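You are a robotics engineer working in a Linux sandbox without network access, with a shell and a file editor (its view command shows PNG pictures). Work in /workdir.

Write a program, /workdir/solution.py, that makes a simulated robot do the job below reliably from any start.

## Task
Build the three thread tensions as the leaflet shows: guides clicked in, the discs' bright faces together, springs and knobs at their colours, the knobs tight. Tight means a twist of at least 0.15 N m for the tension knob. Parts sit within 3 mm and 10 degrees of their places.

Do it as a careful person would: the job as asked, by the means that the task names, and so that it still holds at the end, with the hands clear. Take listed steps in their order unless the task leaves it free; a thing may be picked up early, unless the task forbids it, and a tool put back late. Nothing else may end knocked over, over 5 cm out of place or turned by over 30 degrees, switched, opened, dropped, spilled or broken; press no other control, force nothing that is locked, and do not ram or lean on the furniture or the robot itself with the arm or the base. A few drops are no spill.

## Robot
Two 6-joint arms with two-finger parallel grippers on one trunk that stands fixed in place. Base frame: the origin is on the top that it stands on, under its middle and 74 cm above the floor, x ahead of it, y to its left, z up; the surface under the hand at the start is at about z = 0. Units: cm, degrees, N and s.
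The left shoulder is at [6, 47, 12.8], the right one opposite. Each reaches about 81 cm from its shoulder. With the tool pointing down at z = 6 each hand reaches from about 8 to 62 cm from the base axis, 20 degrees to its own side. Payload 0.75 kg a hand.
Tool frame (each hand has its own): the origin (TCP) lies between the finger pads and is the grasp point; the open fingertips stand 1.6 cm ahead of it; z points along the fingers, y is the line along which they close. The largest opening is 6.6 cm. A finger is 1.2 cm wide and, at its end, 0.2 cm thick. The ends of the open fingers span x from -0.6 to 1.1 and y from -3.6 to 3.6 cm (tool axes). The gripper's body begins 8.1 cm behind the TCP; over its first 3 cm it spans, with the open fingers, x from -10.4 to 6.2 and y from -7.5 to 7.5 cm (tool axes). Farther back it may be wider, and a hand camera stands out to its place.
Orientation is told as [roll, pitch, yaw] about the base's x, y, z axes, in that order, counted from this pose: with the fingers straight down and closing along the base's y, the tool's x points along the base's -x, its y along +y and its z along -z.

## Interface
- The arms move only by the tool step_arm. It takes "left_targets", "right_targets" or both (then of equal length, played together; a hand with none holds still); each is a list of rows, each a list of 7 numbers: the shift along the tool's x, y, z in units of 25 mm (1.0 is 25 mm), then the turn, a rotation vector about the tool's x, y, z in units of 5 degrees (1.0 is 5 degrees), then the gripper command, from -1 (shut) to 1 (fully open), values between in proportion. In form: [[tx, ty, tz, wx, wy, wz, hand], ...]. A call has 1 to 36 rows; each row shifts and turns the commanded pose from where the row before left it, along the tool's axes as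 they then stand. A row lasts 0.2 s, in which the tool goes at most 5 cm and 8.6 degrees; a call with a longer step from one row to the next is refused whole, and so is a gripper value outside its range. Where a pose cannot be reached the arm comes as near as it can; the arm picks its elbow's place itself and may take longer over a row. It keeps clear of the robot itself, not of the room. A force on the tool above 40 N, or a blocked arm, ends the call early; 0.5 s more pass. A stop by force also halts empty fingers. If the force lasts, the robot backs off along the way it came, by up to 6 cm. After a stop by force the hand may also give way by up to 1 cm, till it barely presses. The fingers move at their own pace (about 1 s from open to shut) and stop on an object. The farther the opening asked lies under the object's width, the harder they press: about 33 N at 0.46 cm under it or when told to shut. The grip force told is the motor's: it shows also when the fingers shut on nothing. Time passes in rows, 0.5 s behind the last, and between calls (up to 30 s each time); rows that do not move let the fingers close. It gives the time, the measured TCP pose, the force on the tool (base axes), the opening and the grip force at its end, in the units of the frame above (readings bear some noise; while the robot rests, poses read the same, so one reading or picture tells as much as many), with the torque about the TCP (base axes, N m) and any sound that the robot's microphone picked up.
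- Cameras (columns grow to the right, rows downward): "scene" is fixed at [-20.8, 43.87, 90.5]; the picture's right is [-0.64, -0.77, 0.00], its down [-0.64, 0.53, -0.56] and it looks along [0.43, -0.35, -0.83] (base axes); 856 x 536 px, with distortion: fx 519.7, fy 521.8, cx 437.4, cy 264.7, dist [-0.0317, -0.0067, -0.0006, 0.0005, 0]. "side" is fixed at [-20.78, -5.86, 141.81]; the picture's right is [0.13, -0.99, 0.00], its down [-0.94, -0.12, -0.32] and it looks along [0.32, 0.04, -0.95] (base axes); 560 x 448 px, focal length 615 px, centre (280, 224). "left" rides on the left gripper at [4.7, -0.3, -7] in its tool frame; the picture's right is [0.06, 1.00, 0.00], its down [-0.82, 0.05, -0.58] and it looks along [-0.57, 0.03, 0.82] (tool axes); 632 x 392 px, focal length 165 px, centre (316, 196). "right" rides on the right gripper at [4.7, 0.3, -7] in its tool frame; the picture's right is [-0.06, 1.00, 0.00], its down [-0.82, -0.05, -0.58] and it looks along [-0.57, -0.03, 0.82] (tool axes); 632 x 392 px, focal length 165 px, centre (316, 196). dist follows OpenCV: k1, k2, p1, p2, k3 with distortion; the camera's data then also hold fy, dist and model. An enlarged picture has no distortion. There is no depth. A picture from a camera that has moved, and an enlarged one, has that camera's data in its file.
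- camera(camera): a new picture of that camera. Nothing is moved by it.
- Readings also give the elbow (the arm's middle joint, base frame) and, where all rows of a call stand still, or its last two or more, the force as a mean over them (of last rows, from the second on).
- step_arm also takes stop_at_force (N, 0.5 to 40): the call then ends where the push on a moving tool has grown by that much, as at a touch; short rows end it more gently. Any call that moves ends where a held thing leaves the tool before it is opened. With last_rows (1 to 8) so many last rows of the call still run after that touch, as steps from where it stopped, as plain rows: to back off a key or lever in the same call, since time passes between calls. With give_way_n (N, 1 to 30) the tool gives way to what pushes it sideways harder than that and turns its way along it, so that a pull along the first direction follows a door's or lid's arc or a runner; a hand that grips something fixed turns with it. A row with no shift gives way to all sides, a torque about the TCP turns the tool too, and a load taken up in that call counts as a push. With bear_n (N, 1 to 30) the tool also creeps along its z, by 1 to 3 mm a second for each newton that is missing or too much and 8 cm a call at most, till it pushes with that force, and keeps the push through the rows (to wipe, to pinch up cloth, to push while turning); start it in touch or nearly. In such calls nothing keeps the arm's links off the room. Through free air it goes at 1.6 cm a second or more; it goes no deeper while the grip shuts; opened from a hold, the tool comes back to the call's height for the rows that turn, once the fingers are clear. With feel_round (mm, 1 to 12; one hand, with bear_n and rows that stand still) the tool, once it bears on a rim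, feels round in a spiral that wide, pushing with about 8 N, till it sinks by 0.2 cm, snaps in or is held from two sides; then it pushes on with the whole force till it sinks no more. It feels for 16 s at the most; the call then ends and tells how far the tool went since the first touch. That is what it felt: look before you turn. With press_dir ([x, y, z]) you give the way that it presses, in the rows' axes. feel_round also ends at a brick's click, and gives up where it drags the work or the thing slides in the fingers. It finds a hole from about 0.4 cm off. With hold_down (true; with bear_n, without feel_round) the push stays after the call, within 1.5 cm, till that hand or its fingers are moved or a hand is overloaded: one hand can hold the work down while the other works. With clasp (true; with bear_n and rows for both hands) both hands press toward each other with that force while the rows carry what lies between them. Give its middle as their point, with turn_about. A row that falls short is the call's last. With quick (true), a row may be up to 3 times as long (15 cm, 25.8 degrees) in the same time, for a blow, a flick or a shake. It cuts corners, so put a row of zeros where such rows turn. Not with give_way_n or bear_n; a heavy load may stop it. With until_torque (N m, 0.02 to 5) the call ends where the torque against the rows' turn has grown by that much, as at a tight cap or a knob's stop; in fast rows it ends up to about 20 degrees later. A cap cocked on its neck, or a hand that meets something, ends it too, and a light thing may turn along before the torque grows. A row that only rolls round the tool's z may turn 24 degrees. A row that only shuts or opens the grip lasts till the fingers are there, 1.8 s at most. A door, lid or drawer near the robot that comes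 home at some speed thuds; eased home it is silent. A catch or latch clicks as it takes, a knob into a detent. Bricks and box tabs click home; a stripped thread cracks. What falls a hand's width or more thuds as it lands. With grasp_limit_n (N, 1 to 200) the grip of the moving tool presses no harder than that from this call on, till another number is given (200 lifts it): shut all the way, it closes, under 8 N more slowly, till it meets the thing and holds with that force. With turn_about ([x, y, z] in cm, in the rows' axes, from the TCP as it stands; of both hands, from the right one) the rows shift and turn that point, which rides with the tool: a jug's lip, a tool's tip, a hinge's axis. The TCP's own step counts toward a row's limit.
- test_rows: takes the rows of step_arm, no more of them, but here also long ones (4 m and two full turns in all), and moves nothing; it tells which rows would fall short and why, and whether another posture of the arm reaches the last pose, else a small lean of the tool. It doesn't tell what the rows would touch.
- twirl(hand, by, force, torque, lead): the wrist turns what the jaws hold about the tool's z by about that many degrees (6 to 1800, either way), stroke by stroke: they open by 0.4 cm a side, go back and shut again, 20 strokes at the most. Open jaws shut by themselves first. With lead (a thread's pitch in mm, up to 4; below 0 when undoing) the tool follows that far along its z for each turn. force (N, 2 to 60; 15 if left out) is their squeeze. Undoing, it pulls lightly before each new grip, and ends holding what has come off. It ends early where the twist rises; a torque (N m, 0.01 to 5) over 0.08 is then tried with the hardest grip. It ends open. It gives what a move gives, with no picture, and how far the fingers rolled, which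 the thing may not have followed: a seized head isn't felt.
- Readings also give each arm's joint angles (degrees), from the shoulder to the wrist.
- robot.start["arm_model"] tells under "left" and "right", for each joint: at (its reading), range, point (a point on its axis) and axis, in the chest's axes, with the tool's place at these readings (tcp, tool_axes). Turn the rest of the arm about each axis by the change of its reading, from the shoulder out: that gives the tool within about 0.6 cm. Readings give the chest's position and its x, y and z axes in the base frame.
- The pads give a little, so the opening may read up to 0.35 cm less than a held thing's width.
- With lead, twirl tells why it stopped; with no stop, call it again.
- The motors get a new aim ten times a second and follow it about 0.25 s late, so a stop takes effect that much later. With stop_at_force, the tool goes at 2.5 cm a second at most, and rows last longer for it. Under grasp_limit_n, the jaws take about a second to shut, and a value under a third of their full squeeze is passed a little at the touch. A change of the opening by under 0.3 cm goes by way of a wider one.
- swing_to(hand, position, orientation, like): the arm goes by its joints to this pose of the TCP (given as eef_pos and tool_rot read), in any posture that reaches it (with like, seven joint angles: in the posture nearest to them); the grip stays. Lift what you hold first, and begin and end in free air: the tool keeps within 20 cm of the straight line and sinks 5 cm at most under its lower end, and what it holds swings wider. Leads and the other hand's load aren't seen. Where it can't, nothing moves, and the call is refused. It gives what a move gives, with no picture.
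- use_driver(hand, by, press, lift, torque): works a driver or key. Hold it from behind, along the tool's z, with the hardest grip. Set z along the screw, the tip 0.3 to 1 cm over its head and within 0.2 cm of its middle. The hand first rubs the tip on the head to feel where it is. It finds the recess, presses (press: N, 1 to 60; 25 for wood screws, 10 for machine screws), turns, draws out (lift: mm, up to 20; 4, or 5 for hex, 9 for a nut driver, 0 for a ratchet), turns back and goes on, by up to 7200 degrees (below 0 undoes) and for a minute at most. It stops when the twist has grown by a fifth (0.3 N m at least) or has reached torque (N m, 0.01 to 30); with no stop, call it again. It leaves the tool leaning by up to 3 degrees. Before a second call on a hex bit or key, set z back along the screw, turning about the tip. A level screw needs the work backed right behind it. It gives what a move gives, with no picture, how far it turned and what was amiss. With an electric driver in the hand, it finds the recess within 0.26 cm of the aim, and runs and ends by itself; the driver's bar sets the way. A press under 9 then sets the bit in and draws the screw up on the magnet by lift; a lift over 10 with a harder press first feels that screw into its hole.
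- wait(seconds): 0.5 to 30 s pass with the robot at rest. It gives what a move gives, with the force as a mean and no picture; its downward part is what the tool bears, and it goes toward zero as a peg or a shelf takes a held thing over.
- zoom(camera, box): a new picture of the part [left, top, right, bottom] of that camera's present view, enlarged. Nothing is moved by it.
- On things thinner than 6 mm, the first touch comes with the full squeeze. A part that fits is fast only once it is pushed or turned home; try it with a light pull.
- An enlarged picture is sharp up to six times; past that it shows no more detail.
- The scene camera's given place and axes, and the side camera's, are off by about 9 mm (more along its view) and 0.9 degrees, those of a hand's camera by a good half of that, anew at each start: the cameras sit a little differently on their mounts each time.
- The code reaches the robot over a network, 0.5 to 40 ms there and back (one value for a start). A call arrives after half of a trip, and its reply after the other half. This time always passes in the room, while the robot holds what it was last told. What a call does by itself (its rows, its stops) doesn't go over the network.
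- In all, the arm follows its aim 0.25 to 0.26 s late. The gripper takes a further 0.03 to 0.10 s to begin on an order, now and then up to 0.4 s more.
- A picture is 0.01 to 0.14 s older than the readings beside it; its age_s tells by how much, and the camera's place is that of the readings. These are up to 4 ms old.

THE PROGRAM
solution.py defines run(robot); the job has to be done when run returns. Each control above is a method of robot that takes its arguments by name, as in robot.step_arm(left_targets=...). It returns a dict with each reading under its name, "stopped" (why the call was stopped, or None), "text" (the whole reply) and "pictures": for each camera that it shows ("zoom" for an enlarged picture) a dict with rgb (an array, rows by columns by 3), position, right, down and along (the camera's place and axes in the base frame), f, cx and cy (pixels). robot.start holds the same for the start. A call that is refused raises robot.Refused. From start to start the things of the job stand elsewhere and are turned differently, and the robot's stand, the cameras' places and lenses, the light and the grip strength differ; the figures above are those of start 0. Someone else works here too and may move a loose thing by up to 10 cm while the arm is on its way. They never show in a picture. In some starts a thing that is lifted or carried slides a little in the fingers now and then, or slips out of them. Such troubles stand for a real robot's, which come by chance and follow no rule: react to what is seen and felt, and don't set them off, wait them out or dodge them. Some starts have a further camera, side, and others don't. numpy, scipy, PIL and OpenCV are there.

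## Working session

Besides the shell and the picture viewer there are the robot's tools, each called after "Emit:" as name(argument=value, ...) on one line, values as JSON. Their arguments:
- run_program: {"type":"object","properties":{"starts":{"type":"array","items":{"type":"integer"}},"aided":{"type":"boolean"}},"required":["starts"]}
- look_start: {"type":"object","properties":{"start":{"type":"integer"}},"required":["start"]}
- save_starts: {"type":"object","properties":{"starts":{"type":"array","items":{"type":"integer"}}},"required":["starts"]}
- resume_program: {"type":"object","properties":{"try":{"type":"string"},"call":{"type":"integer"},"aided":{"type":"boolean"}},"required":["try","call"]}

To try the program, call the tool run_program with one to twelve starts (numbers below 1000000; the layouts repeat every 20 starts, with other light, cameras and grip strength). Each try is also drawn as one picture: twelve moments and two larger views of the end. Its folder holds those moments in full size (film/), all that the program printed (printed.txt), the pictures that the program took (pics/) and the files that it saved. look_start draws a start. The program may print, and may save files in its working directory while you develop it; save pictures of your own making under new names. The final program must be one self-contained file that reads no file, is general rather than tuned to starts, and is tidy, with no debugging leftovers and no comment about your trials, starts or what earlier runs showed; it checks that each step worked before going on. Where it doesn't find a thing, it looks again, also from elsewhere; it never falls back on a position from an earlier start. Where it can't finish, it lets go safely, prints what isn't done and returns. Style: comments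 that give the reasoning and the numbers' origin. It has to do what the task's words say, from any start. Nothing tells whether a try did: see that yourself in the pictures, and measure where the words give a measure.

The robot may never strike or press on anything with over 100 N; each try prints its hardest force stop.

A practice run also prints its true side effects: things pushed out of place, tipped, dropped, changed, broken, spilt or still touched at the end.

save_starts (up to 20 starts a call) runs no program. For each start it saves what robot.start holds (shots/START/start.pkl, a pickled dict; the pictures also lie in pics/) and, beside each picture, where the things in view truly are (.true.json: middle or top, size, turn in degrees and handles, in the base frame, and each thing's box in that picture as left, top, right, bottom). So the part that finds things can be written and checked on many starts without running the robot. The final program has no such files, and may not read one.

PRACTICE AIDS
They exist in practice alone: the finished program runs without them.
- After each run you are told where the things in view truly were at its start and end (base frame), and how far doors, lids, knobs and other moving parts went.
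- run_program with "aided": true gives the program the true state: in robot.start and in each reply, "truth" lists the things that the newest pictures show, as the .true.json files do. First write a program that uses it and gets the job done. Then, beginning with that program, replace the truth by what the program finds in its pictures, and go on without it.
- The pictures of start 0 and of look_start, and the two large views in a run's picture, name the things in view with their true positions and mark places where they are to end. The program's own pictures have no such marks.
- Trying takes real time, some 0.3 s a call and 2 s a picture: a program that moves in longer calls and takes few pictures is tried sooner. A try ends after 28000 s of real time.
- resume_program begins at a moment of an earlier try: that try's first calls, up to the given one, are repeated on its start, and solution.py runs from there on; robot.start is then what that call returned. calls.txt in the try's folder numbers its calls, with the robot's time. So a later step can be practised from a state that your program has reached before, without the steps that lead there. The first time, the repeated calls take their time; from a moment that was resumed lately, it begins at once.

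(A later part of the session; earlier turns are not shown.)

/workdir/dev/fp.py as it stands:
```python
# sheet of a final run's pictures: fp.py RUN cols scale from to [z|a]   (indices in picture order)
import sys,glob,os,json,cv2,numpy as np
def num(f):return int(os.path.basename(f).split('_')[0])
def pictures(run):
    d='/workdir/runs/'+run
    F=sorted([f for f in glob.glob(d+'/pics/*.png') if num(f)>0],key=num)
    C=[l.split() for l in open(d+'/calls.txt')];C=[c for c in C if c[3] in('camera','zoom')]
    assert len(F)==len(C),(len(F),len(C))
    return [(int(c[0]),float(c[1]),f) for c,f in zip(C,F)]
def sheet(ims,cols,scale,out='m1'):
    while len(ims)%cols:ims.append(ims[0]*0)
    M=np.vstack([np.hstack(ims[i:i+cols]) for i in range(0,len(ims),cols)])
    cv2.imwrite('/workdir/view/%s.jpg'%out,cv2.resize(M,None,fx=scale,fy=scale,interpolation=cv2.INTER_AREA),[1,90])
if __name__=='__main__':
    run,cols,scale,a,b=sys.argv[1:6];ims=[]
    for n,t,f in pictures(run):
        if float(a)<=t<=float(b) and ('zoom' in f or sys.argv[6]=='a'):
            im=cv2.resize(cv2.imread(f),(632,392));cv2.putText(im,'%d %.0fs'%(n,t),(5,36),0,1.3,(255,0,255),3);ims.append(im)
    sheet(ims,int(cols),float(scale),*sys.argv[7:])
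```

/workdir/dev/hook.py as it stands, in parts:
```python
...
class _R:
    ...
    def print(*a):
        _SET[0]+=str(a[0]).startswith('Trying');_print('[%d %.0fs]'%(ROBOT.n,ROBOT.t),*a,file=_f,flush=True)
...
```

View /workdir/view/m1.jpg

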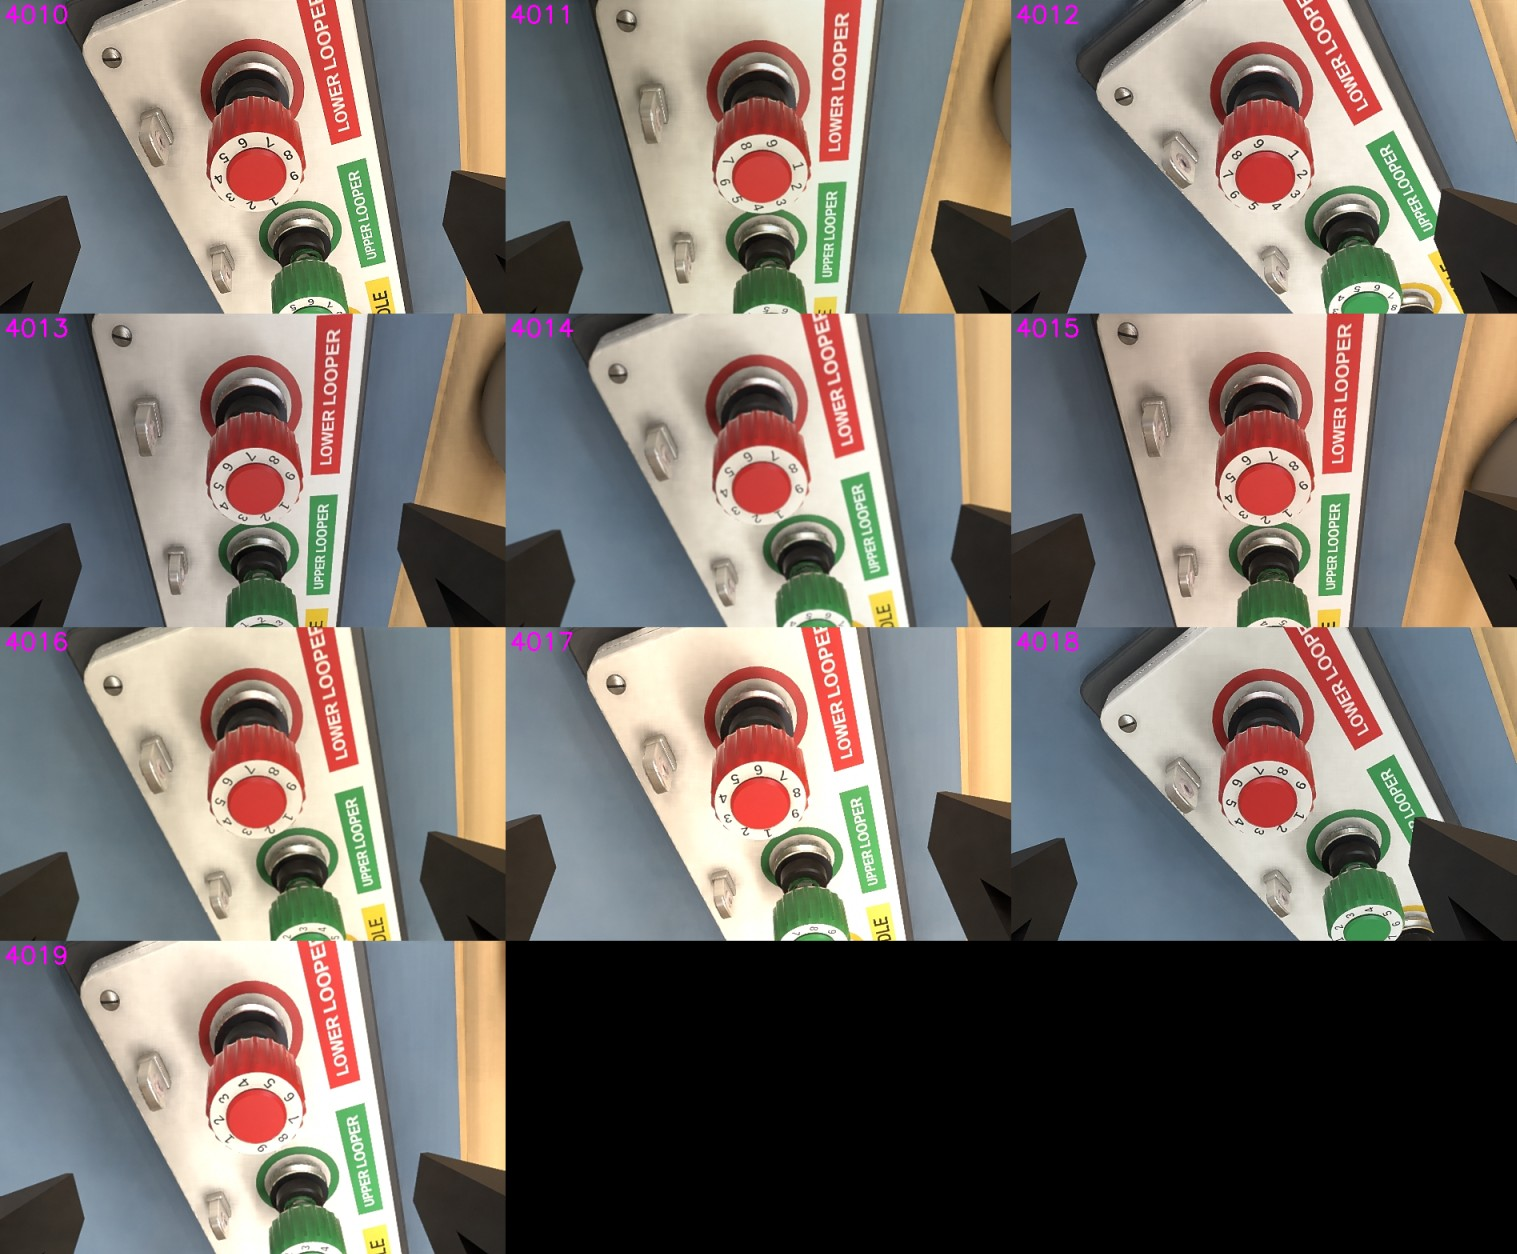

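View /workdir/view/m2.jpg

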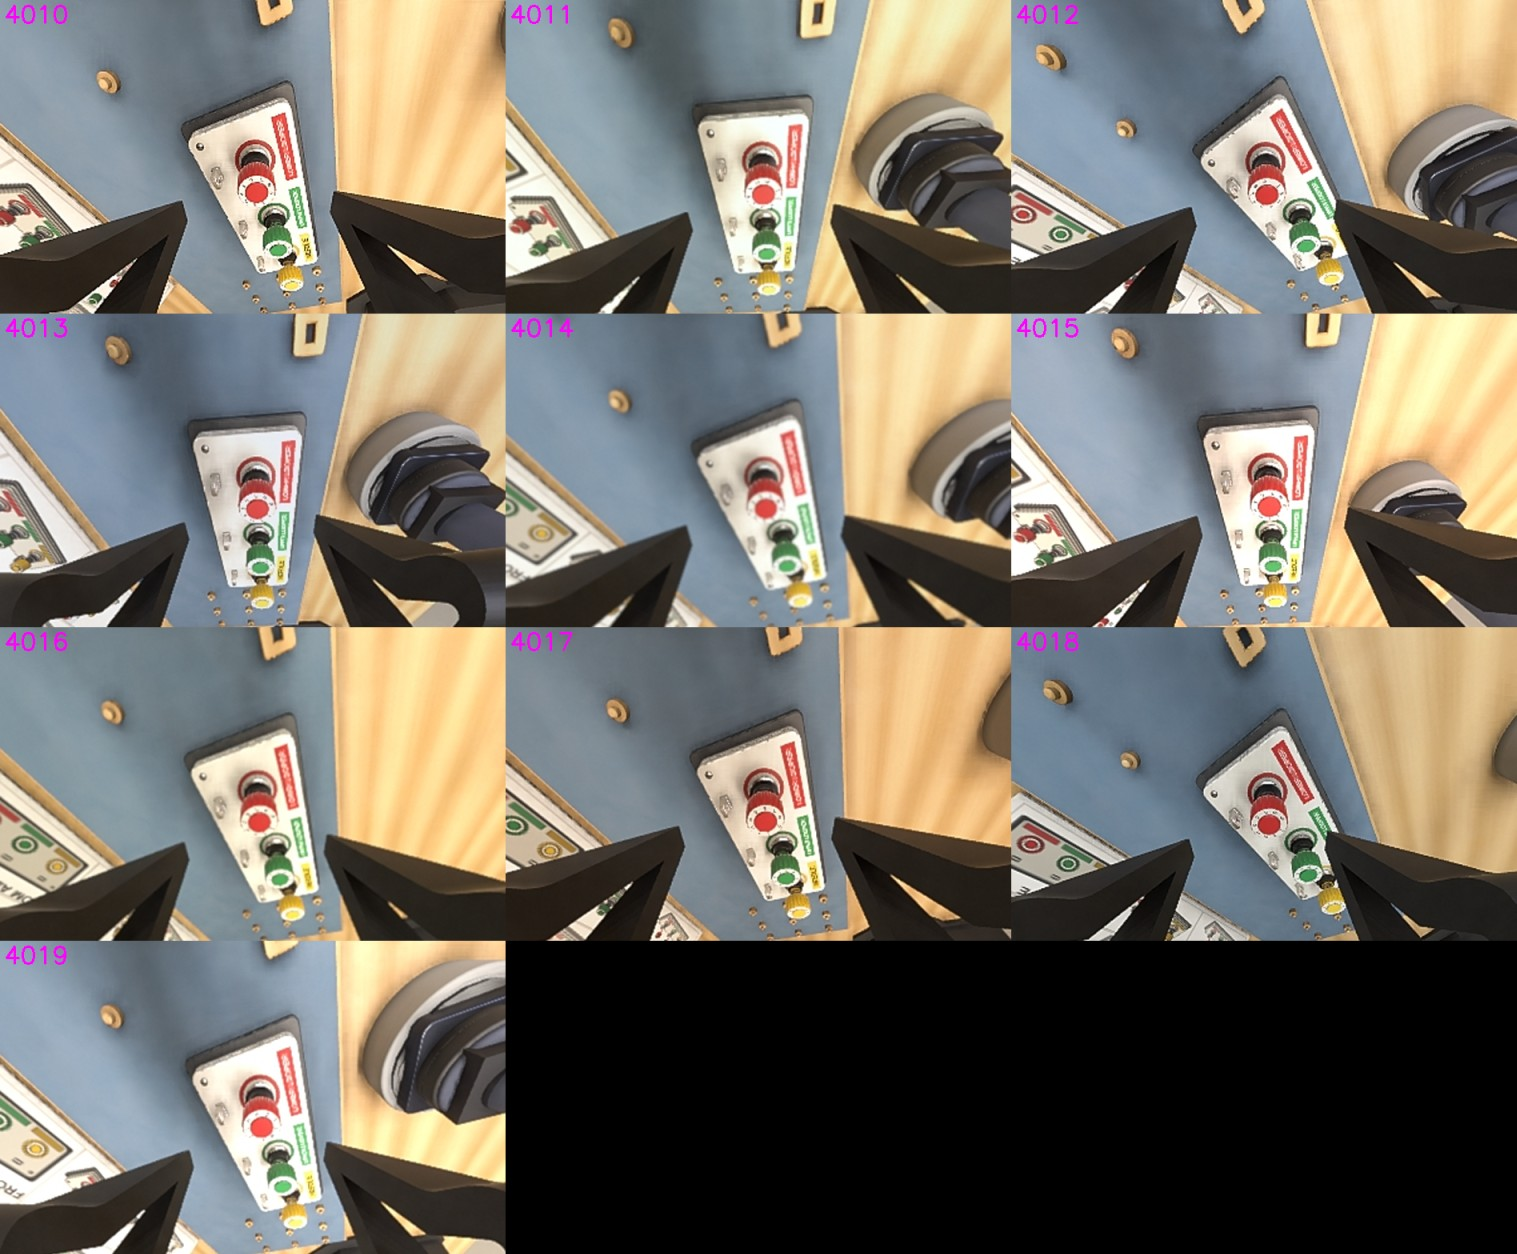

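```bash
cd /workdir && python3 - <<'E'
import sys
sys.path.insert(0,'dev')
for r in ['027_start4009','028_start4011','028_start4013','028_start4019','028_start4012']:
    C=[l.split() for l in open('runs/'+r+'/calls.txt')]
    print(r,[(c[0],c[1],c[3]) for c in C if c[3] not in('camera','zoom','step_arm')])
E
python3 dev/fp.py 028_start4012 8 0.36 380 860 z m1
```

```text
027_start4009 [('1', '0.8', 'swing_to'), ('7', '8.0', 'swing_to'), ('67', '169.3', 'swing_to'), ('96', '230.2', 'swing_to'), ('125', '277.9', 'swing_to'), ('529', '1016.3', 'swing_to'), ('624', '1246.4', 'swing_to'), ('708', '1458.3', 'swing_to')]
028_start4011 [('1', '0.8', 'swing_to'), ('7', '6.5', 'swing_to'), ('71', '159.2', 'swing_to'), ('102', '211.3', 'swing_to'), ('158', '337.5', 'swing_to'), ('505', '978.5', 'swing_to'), ('597', '1200.5', 'swing_to'), ('665', '1393.8', 'swing_to')]
028_start4013 [('1', '0.8', 'swing_to'), ('7', '6.5', 'swing_to'), ('68', '152.2', 'swing_to'), ('107', '219.6', 'swing_to'), ('138', '266.0', 'swing_to'), ('517', '978.9', 'swing_to'), ('616', '1212.4', 'swing_to'), ('693', '1397.1', 'swing_to')]
028_start4019 [('1', '0.8', 'swing_to'), ('7', '6.7', 'swing_to'), ('97', '212.9', 'swing_to'), ('126', '267.7', 'swing_to'), ('521', '1005.2', 'swing_to'), ('607', '1216.4', 'swing_to'), ('702', '1435.9', 'swing_to')]
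028_start4012 [('1', '0.8', 'swing_to'), ('7', '8.5', 'swing_to'), ('69', '149.3', 'swing_to'), ('100', '196.9', 'swing_to'), ('126', '249.3', 'swing_to'), ('588', '1080.9', 'swing_to'), ('661', '1265.6', 'swing_to'), ('732', '1454.0', 'swing_to')]
```

View /workdir/view/m1.jpg

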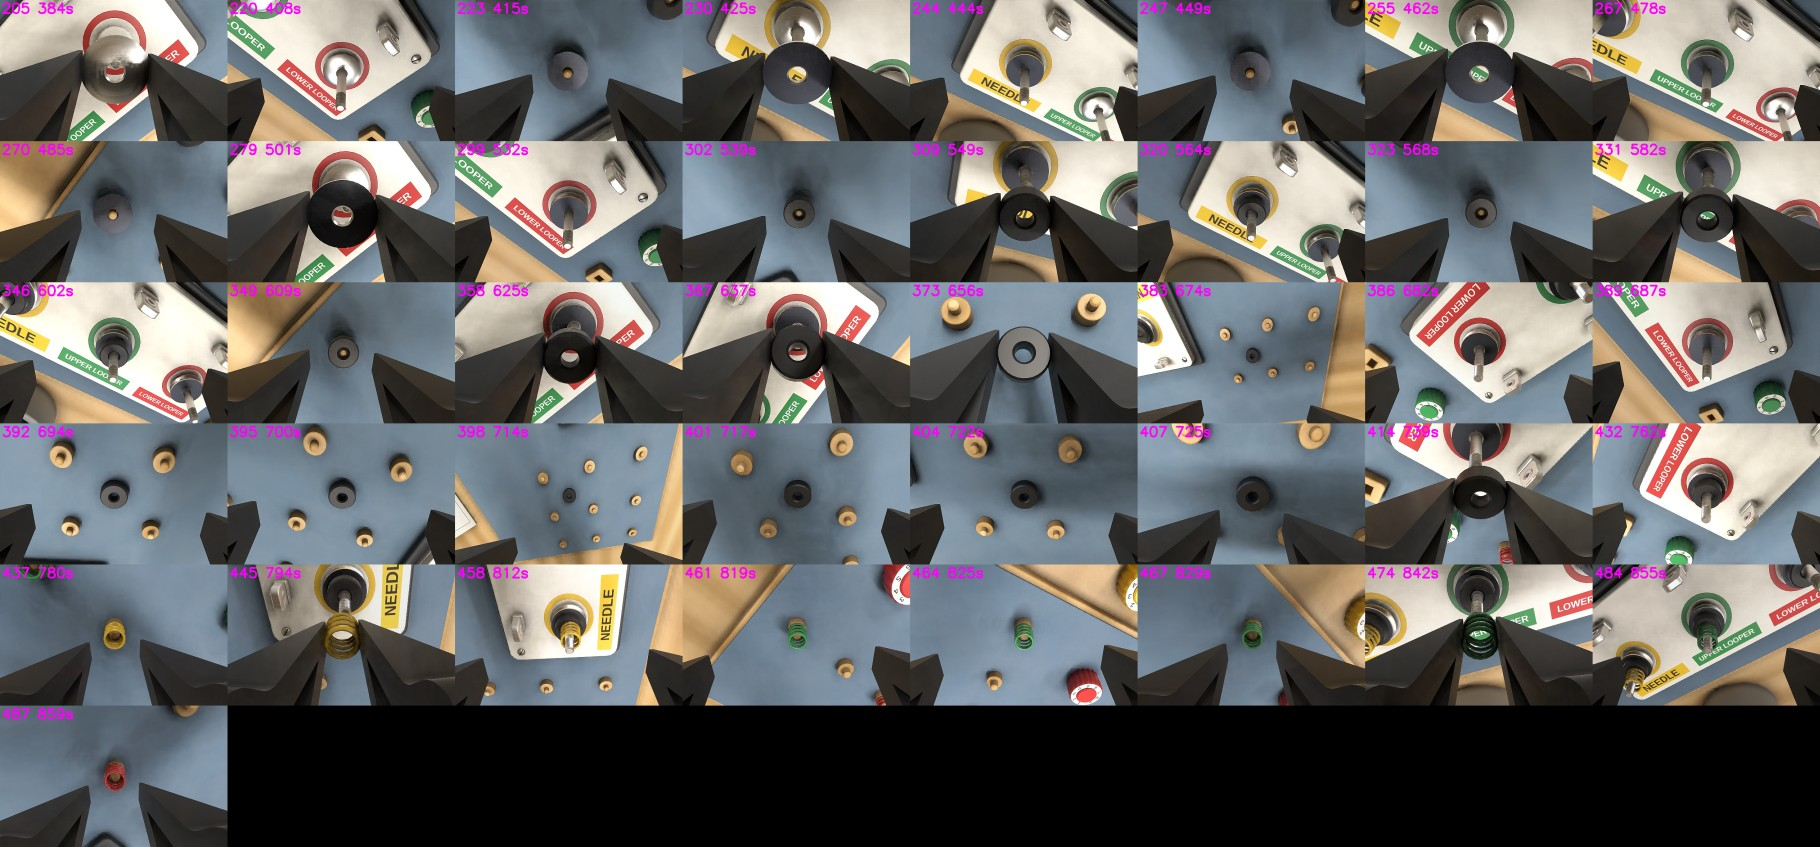

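```bash
cd /workdir && python3 dev/fp.py 028_start4011 8 0.36 850 1120 z m1; python3 dev/fp.py 028_start4013 8 0.36 950 1140 z m2; python3 dev/fp.py 028_start4019 8 0.36 750 930 z m3; python3 dev/fp.py 027_start4009 8 0.36 1230 1380 z m4; python3 - <<'E'
import cv2,numpy as np
I=[cv2.imread('/workdir/view/m%d.jpg'%i) for i in (1,2,3,4)]
sep=np.full((14,I[0].shape[1],3),255,np.uint8)
cv2.imwrite('/workdir/view/m1.jpg',np.vstack([I[0],sep,I[1]]),[1,90])
cv2.imwrite('/workdir/view/m2.jpg',np.vstack([I[2],sep,I[3]]),[1,90])
E
```

```text
(no output)
```

View /workdir/view/m1.jpg

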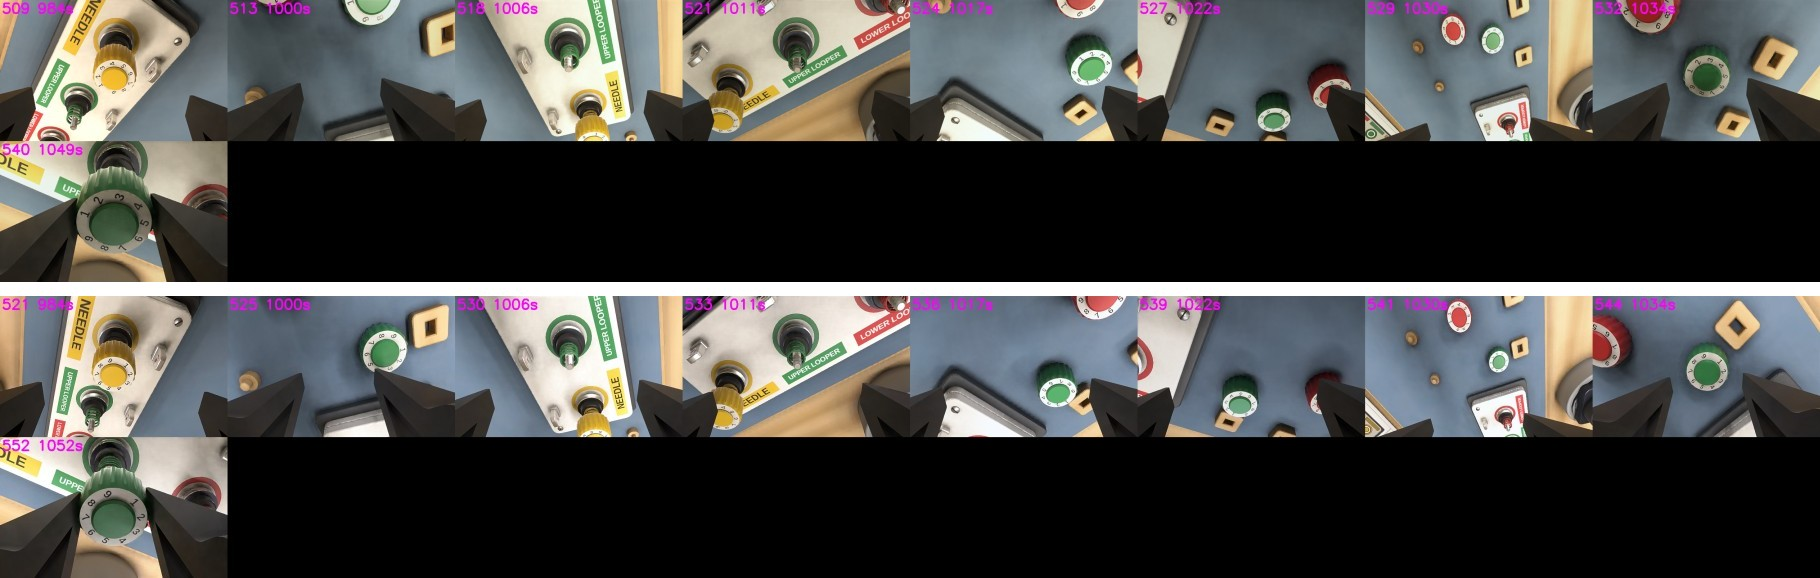

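View /workdir/view/m2.jpg

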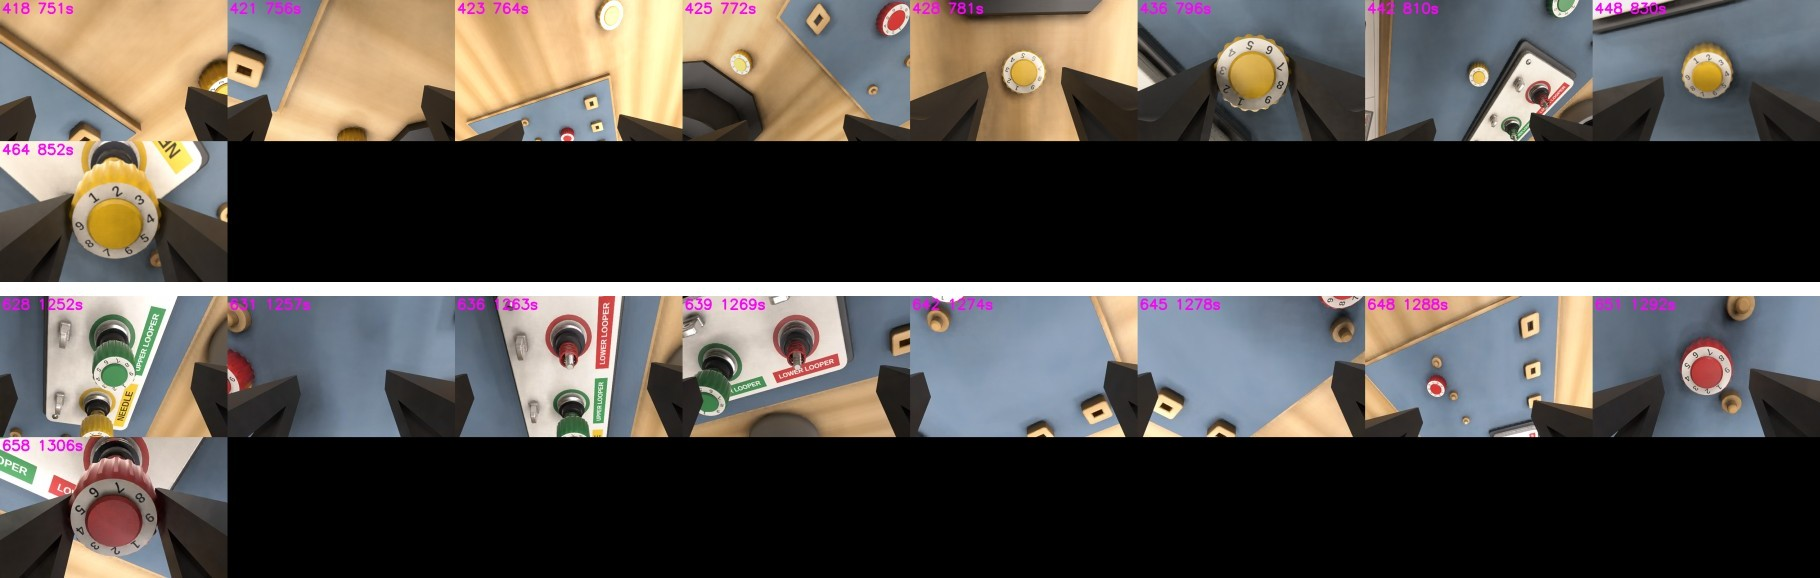

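```bash
cd /workdir && md5sum solution.py runs/027_start4000/solution.py runs/028_start4019/solution.py && wc -l solution.py && grep -nE "^(import|from) " solution.py; grep -nEi "open\(|np\.load|imread|imwrite|pickle|truth|\.save|trial|debug|TODO|earlier run|start [0-9]" solution.py; echo ---; grep -n "print(" solution.py; echo ---; sed -n 1,45p solution.py; echo ...; grep -nE "TIGHT|0\.36|until_torque" solution.py; tail -60 solution.py
```

```text
914e93680ad5e5069885553758eb8dc4  solution.py
914e93680ad5e5069885553758eb8dc4  runs/027_start4000/solution.py
914e93680ad5e5069885553758eb8dc4  runs/028_start4019/solution.py
2020 solution.py
13:import contextlib
14:import copy
15:import functools
16:import itertools
18:import cv2
19:import numpy as np
20:from scipy.spatial.transform import Rotation
---
1998:                print(f"Trying again: {setback}.")
2011:        print(f"Giving up: {trouble}.")
2018:        print(f"Not done: the {kind} of the {post} tension.")
2020:        print("The three tensions are built.")
---
"""Builds the three thread tensions of the leaflet.

The order is the leaflet's: guides, discs bright face up, discs bright face down, spring
seats, springs, knobs.  The arms are read some degrees off and stick in their joints, so
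nothing is done by the readings alone: each hand finds its own pose from the print on the
plate and the edges of the mat, measures every part before and after it grips it, and
looks at the result before it goes on.

Units are cm and radians.  Poses are 4x4 matrices in the board's frame: its origin lies on
the table under the middle post, x points to the leaflet, y to the yellow post and z up.
The sizes of the kit and of the fingers were measured in enlarged camera pictures.
"""
import contextlib
import copy
import functools
import itertools

import cv2
import numpy as np
from scipy.spatial.transform import Rotation

DEG = np.pi / 180
EX, EY, EZ = np.eye(3)

# ---------------------------------------------------------------------------- the kit
MAT_Z, MAT_X, MAT_Y = 1.3, (-7.8, 21.39), 30.6      # the blue mat: top, span, half width
RIM = 0.4                                           # bare wood round the mat
PLATE_Z, PLATE_X, PLATE_Y = 3.97, (-4.2, 5.3), 10.8
PLATE = np.eye(4)                                   # it stands loose; this follows its pose
FOOT, FOOT_Z = 0.6, 2.6                             # the dark foot round the plate
LEAFLET_X = 21.5                                    # the leaflet stands right behind the mat
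POST_Y = {"yellow": 7.0, "green": 0.0, "red": -7.0}
POST_TOP, BOSS_TOP, SLOT_X = 8.2, 4.3, 3.8
RING_RADII, LABEL_X, LABEL_HALF = (1.503, 1.884), (-3.487, -2.31), 2.984
COLUMNS = (16.0, 21.8, 27.6)                        # |y| of the places where parts are kept
HOLDER_X, HOLDER_HALF, HOLDER_TOP = -4.2, 1.05, 2.34
PEGS = {"disc": [(x, y) for x in (-3.7, 2.8) for y in COLUMNS],
        "seat": [(9.3, y) for y in COLUMNS], "spring": [(9.3, -y) for y in COLUMNS]}
PEG_Z = 2.1                                         # the height at which a peg holds its part
RGB = {"red": (195, 68, 66), "green": (76, 142, 88), "yellow": (220, 195, 80),
       "white": (226, 224, 214), "mat": (100, 118, 133), "wood": (195, 163, 112)}

# ---------------------------------------------------------------------------- the hand
TIP_Z = 1.6                     # the fingers end this far ahead of the TCP
TIP_X = (-0.2, 0.82)            # their ends span this much of the tool's x
...
1806:        if not goals or self.go(*goals, learn=False, until_torque=0.15):
1813:        return self.twist() >= 0.36
1862:            least = 0.36
                    arm.go(raised(arm.tool, np.clip(12 - arm.tool[2, 3], 0, HOVER)), pace=1.0)
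                if arm.held:
                    with contextlib.suppress(Setback):
                        arm.set_down(self.bench.free_spots(self.arms), rest_tilts(arm.held))
                if arm.held:
                    with contextlib.suppress(Setback):
                        arm.lay_down_here()

    def check(self, kind, target):
        """Whether the part is seen at its place; one that is only half way in is brought home."""
        for _ in range(3):
            part = self.nearest(target[:3, 3]).seen_at(kind, target)
            if part is None:
                return False
            if part.place[2] < target[2, 3] + 0.25 and (
                    self.bench.fast or kind.name not in ("guide", "knob")):
                return True
            arm, tool, end = plan_to_finish(self.arms, self.bench, part, target)
            self.use(arm).take_hold(part, tool)
            if not arm.bring_home(end):
                break
        raise Setback(f"the {kind} does not go all the way in")

    def do_step(self, kind, target):
        """Builds in one part, anew after each setback; tells if it was seen at its place."""
        self.bench.fast = False
        for attempt in range(8):
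            try:
                # A part that slipped out over its post may have fallen into place.
                if not (attempt and self.check(kind, target)):
                    self.fetch(kind, target).build_in(target)
                    if not self.check(kind, target):
                        self.bench.lost_at[kind.name] = target[:3, 3]
                        raise Setback(f"the {kind} is not seen at its place")
                self.bench.built.append(Part(kind, target))
                return True
            except Setback as setback:
                print(f"Trying again: {setback}.")
                self.free_hands()
        return False


def run(robot):
    job = Job(robot)
    steps = job.bench.steps
    try:
        job.get_ready()
        while steps and job.do_step(*steps[0][:2]):
            steps.pop(0)
    except (Setback, robot.Refused) as trouble:
        print(f"Giving up: {trouble}.")
        with contextlib.suppress(robot.Refused):
            job.free_hands()
    for arm in job.arms:
        with contextlib.suppress(Setback, robot.Refused):
            arm.park()
    for kind, _, post in steps:
        print(f"Not done: the {kind} of the {post} tension.")
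    if not steps:
        print("The three tensions are built.")
```

View /workdir/runs/028_start4013/film.png

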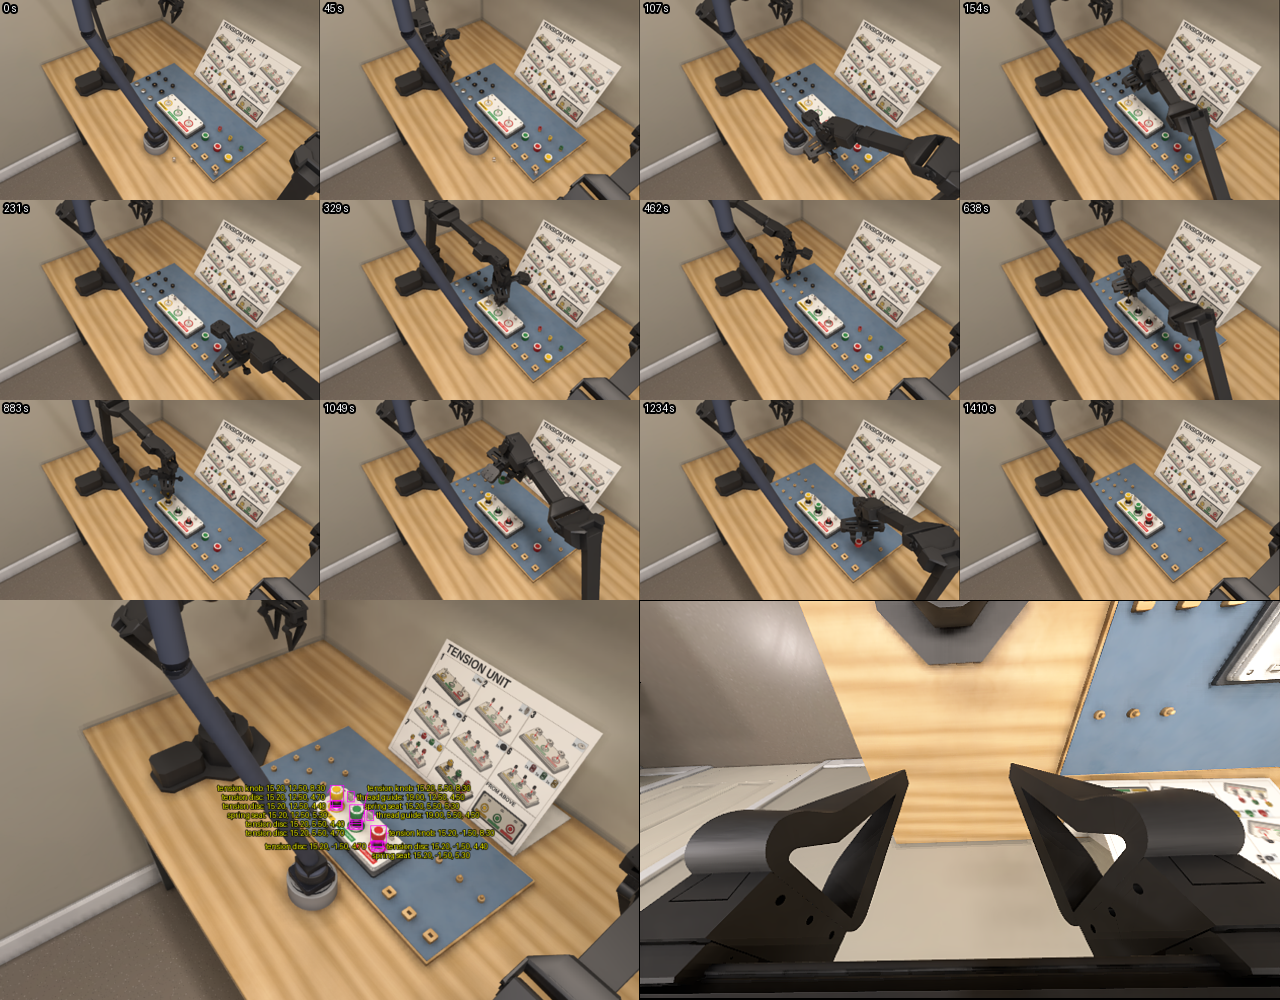

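```bash
cd /workdir && python3 dev/fp.py 028_start4013 5 0.55 615 830 z m1; sed -n 1795,1880p solution.py
```

```text
    def twist(self):
        return abs(np.array(self.reply[self.side + "_moment"]) @ self.read[:3, 2])

    def stroke(self, middle):
        """Turns the held knob about its post as far as the wrist goes; tells if it is tight."""
        R = (self.tool @ self.hold)[:3, :3]
        R, arc = swing(R[:, 2], EZ) @ R, self.free_turn(self.tool, self.q, 1)
        goals = [pose(turn(-angle * EZ) @ R, middle) @ inverse(self.hold)
                 for angle in np.linspace(0, arc, int(arc / 0.138) + 2)[1:]]
        goals = list(itertools.takewhile(lambda goal: self.joints_for(goal) is not None, goals))
        if not goals or self.go(*goals, learn=False, until_torque=0.15):
            return False
        # The wrist's friction reads as up to 0.15 N m, so 0.4 is well over the 0.15 asked for.
        for _ in range(15):
            if self.twist() >= 0.4 or self.chain.rolled(self.q) > 166 * DEG:
                break
            self.roll(4 * DEG)
        return self.twist() >= 0.36

    def regrip(self, middle):
        """Opens the fingers round a knob, rolls the wrist back and grips it square."""
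        kind, self.held = self.held, None
        self.set_grip(2 * kind.radius + 1.7)
        self.hold = pose(TOOL_DOWN, PAD - (0.08, 0, 0.1))

        def square():
            R = swing(self.tool[:3, 2], -EZ) @ self.tool[:3, :3]
            return pose(R, middle - R @ self.hold[:3, 3])

        if self.adrift or (abs(gap(self.tool, square())) > np.repeat([0.25, 2 * DEG], 3)).any():
            self.go(square(), learn=False)
        self.roll(-self.free_turn(self.tool, self.q, -1))
        self.settle(square(), 0.12)
        self.set_grip(0)
        self.held = kind

    def screw_down(self, end):
        """Turns a knob down its post, stroke by stroke, till it is tight: some six turns."""
        # The knob rests 0.42 below the post's top, and its thread has a pitch of 0.1.
        height = min(entry_height(self.held, end) - 0.42, self.height_over(end) + 0.1)
        turns = 0
        for count in range(50):
            start = self.chain.rolled(self.q)
            tight = self.stroke(end[:3, 3] + (height - (0.05 if count else 0.4)) * EZ)
            if tight:
                self.bench.fast = True
                return True
            turned = (self.chain.rolled(self.q) - start) / (2 * np.pi)
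            turns, height = turns + turned, max(0, height - 0.1 * turned)
            if turns > 12:
                break
            self.regrip(end[:3, 3] + height * EZ)
        raise Setback(f"the {self.held} does not get tight")

    def seen_at(self, kind, target):
        """The part as a picture shows it in its slot or on its post, at any height, or None."""
        views = []
        for _ in range(2):
            self.gaze(target[:3, 3], 17, unlike=views)
            self.look_at_plate()
            views, parts = [self.look(target[:3, 3], 4)], []
            for height in np.arange(0, entry_height(kind, target) - 0.1, 0.2):
                T = fit_pose(views, kind, raised(target, height),
                             (0.04, 0.04, 0.08, 0.01, 0.01, 0.02), (0.12, 0.07))
                parts.append(Part(kind, T, likeness(views, kind, T)))
            # A mirroring guide shows about half of its outline, an empty place a quarter of it.
            least = 0.36
            if kind is BRIGHT_DISC:         # it must fit clearly better than the bare boss does
                T = fit_pose(views, BOSS, raised(target, -target[2, 3]),
                             (0.04, 0.04, 0.01, 1e-3, 1e-3, 1e-3), (0.07,))
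                least = max(0.48, 0.13 + likeness(views, BOSS, T))
            if max(part.likeness for part in parts) > least:
                return max(parts, key=lambda part: part.likeness + 0.08 * (part is parts[0]))
        return None


# ============================================================================ the job
class Job:
    """Works through the leaflet's steps with whichever arm suits each part."""

    def __init__(self, robot):
        self.bench = Bench()
        self.arms = [Worker(robot, side, self.bench) for side in ("left", "right")]
        self.searches = 0
```

View /workdir/view/m1.jpg

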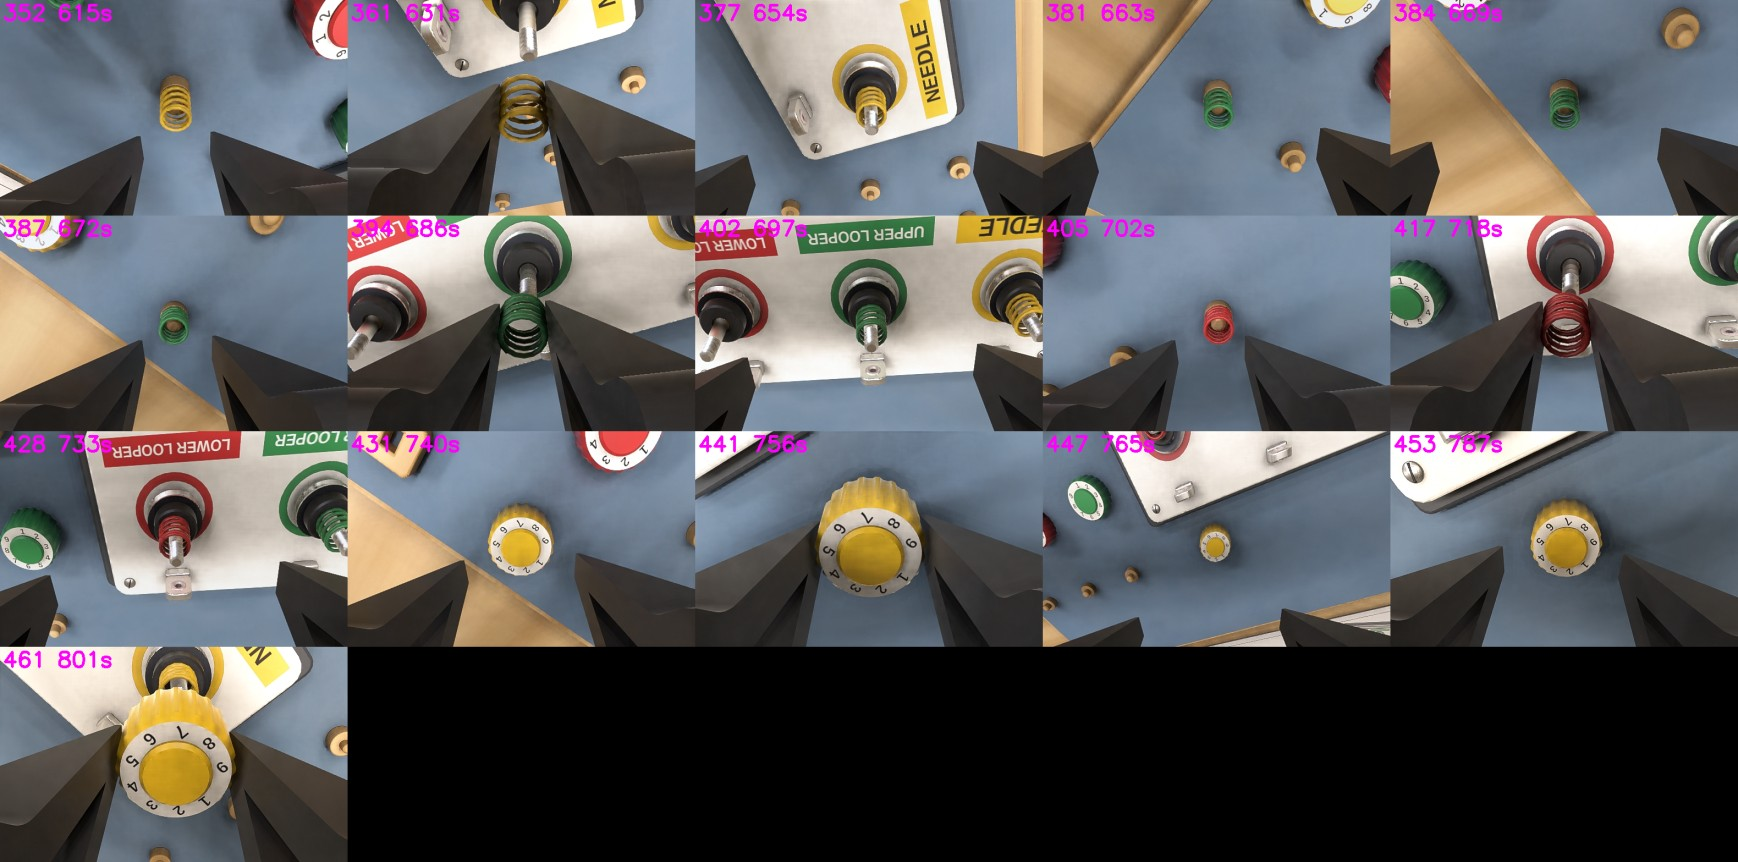

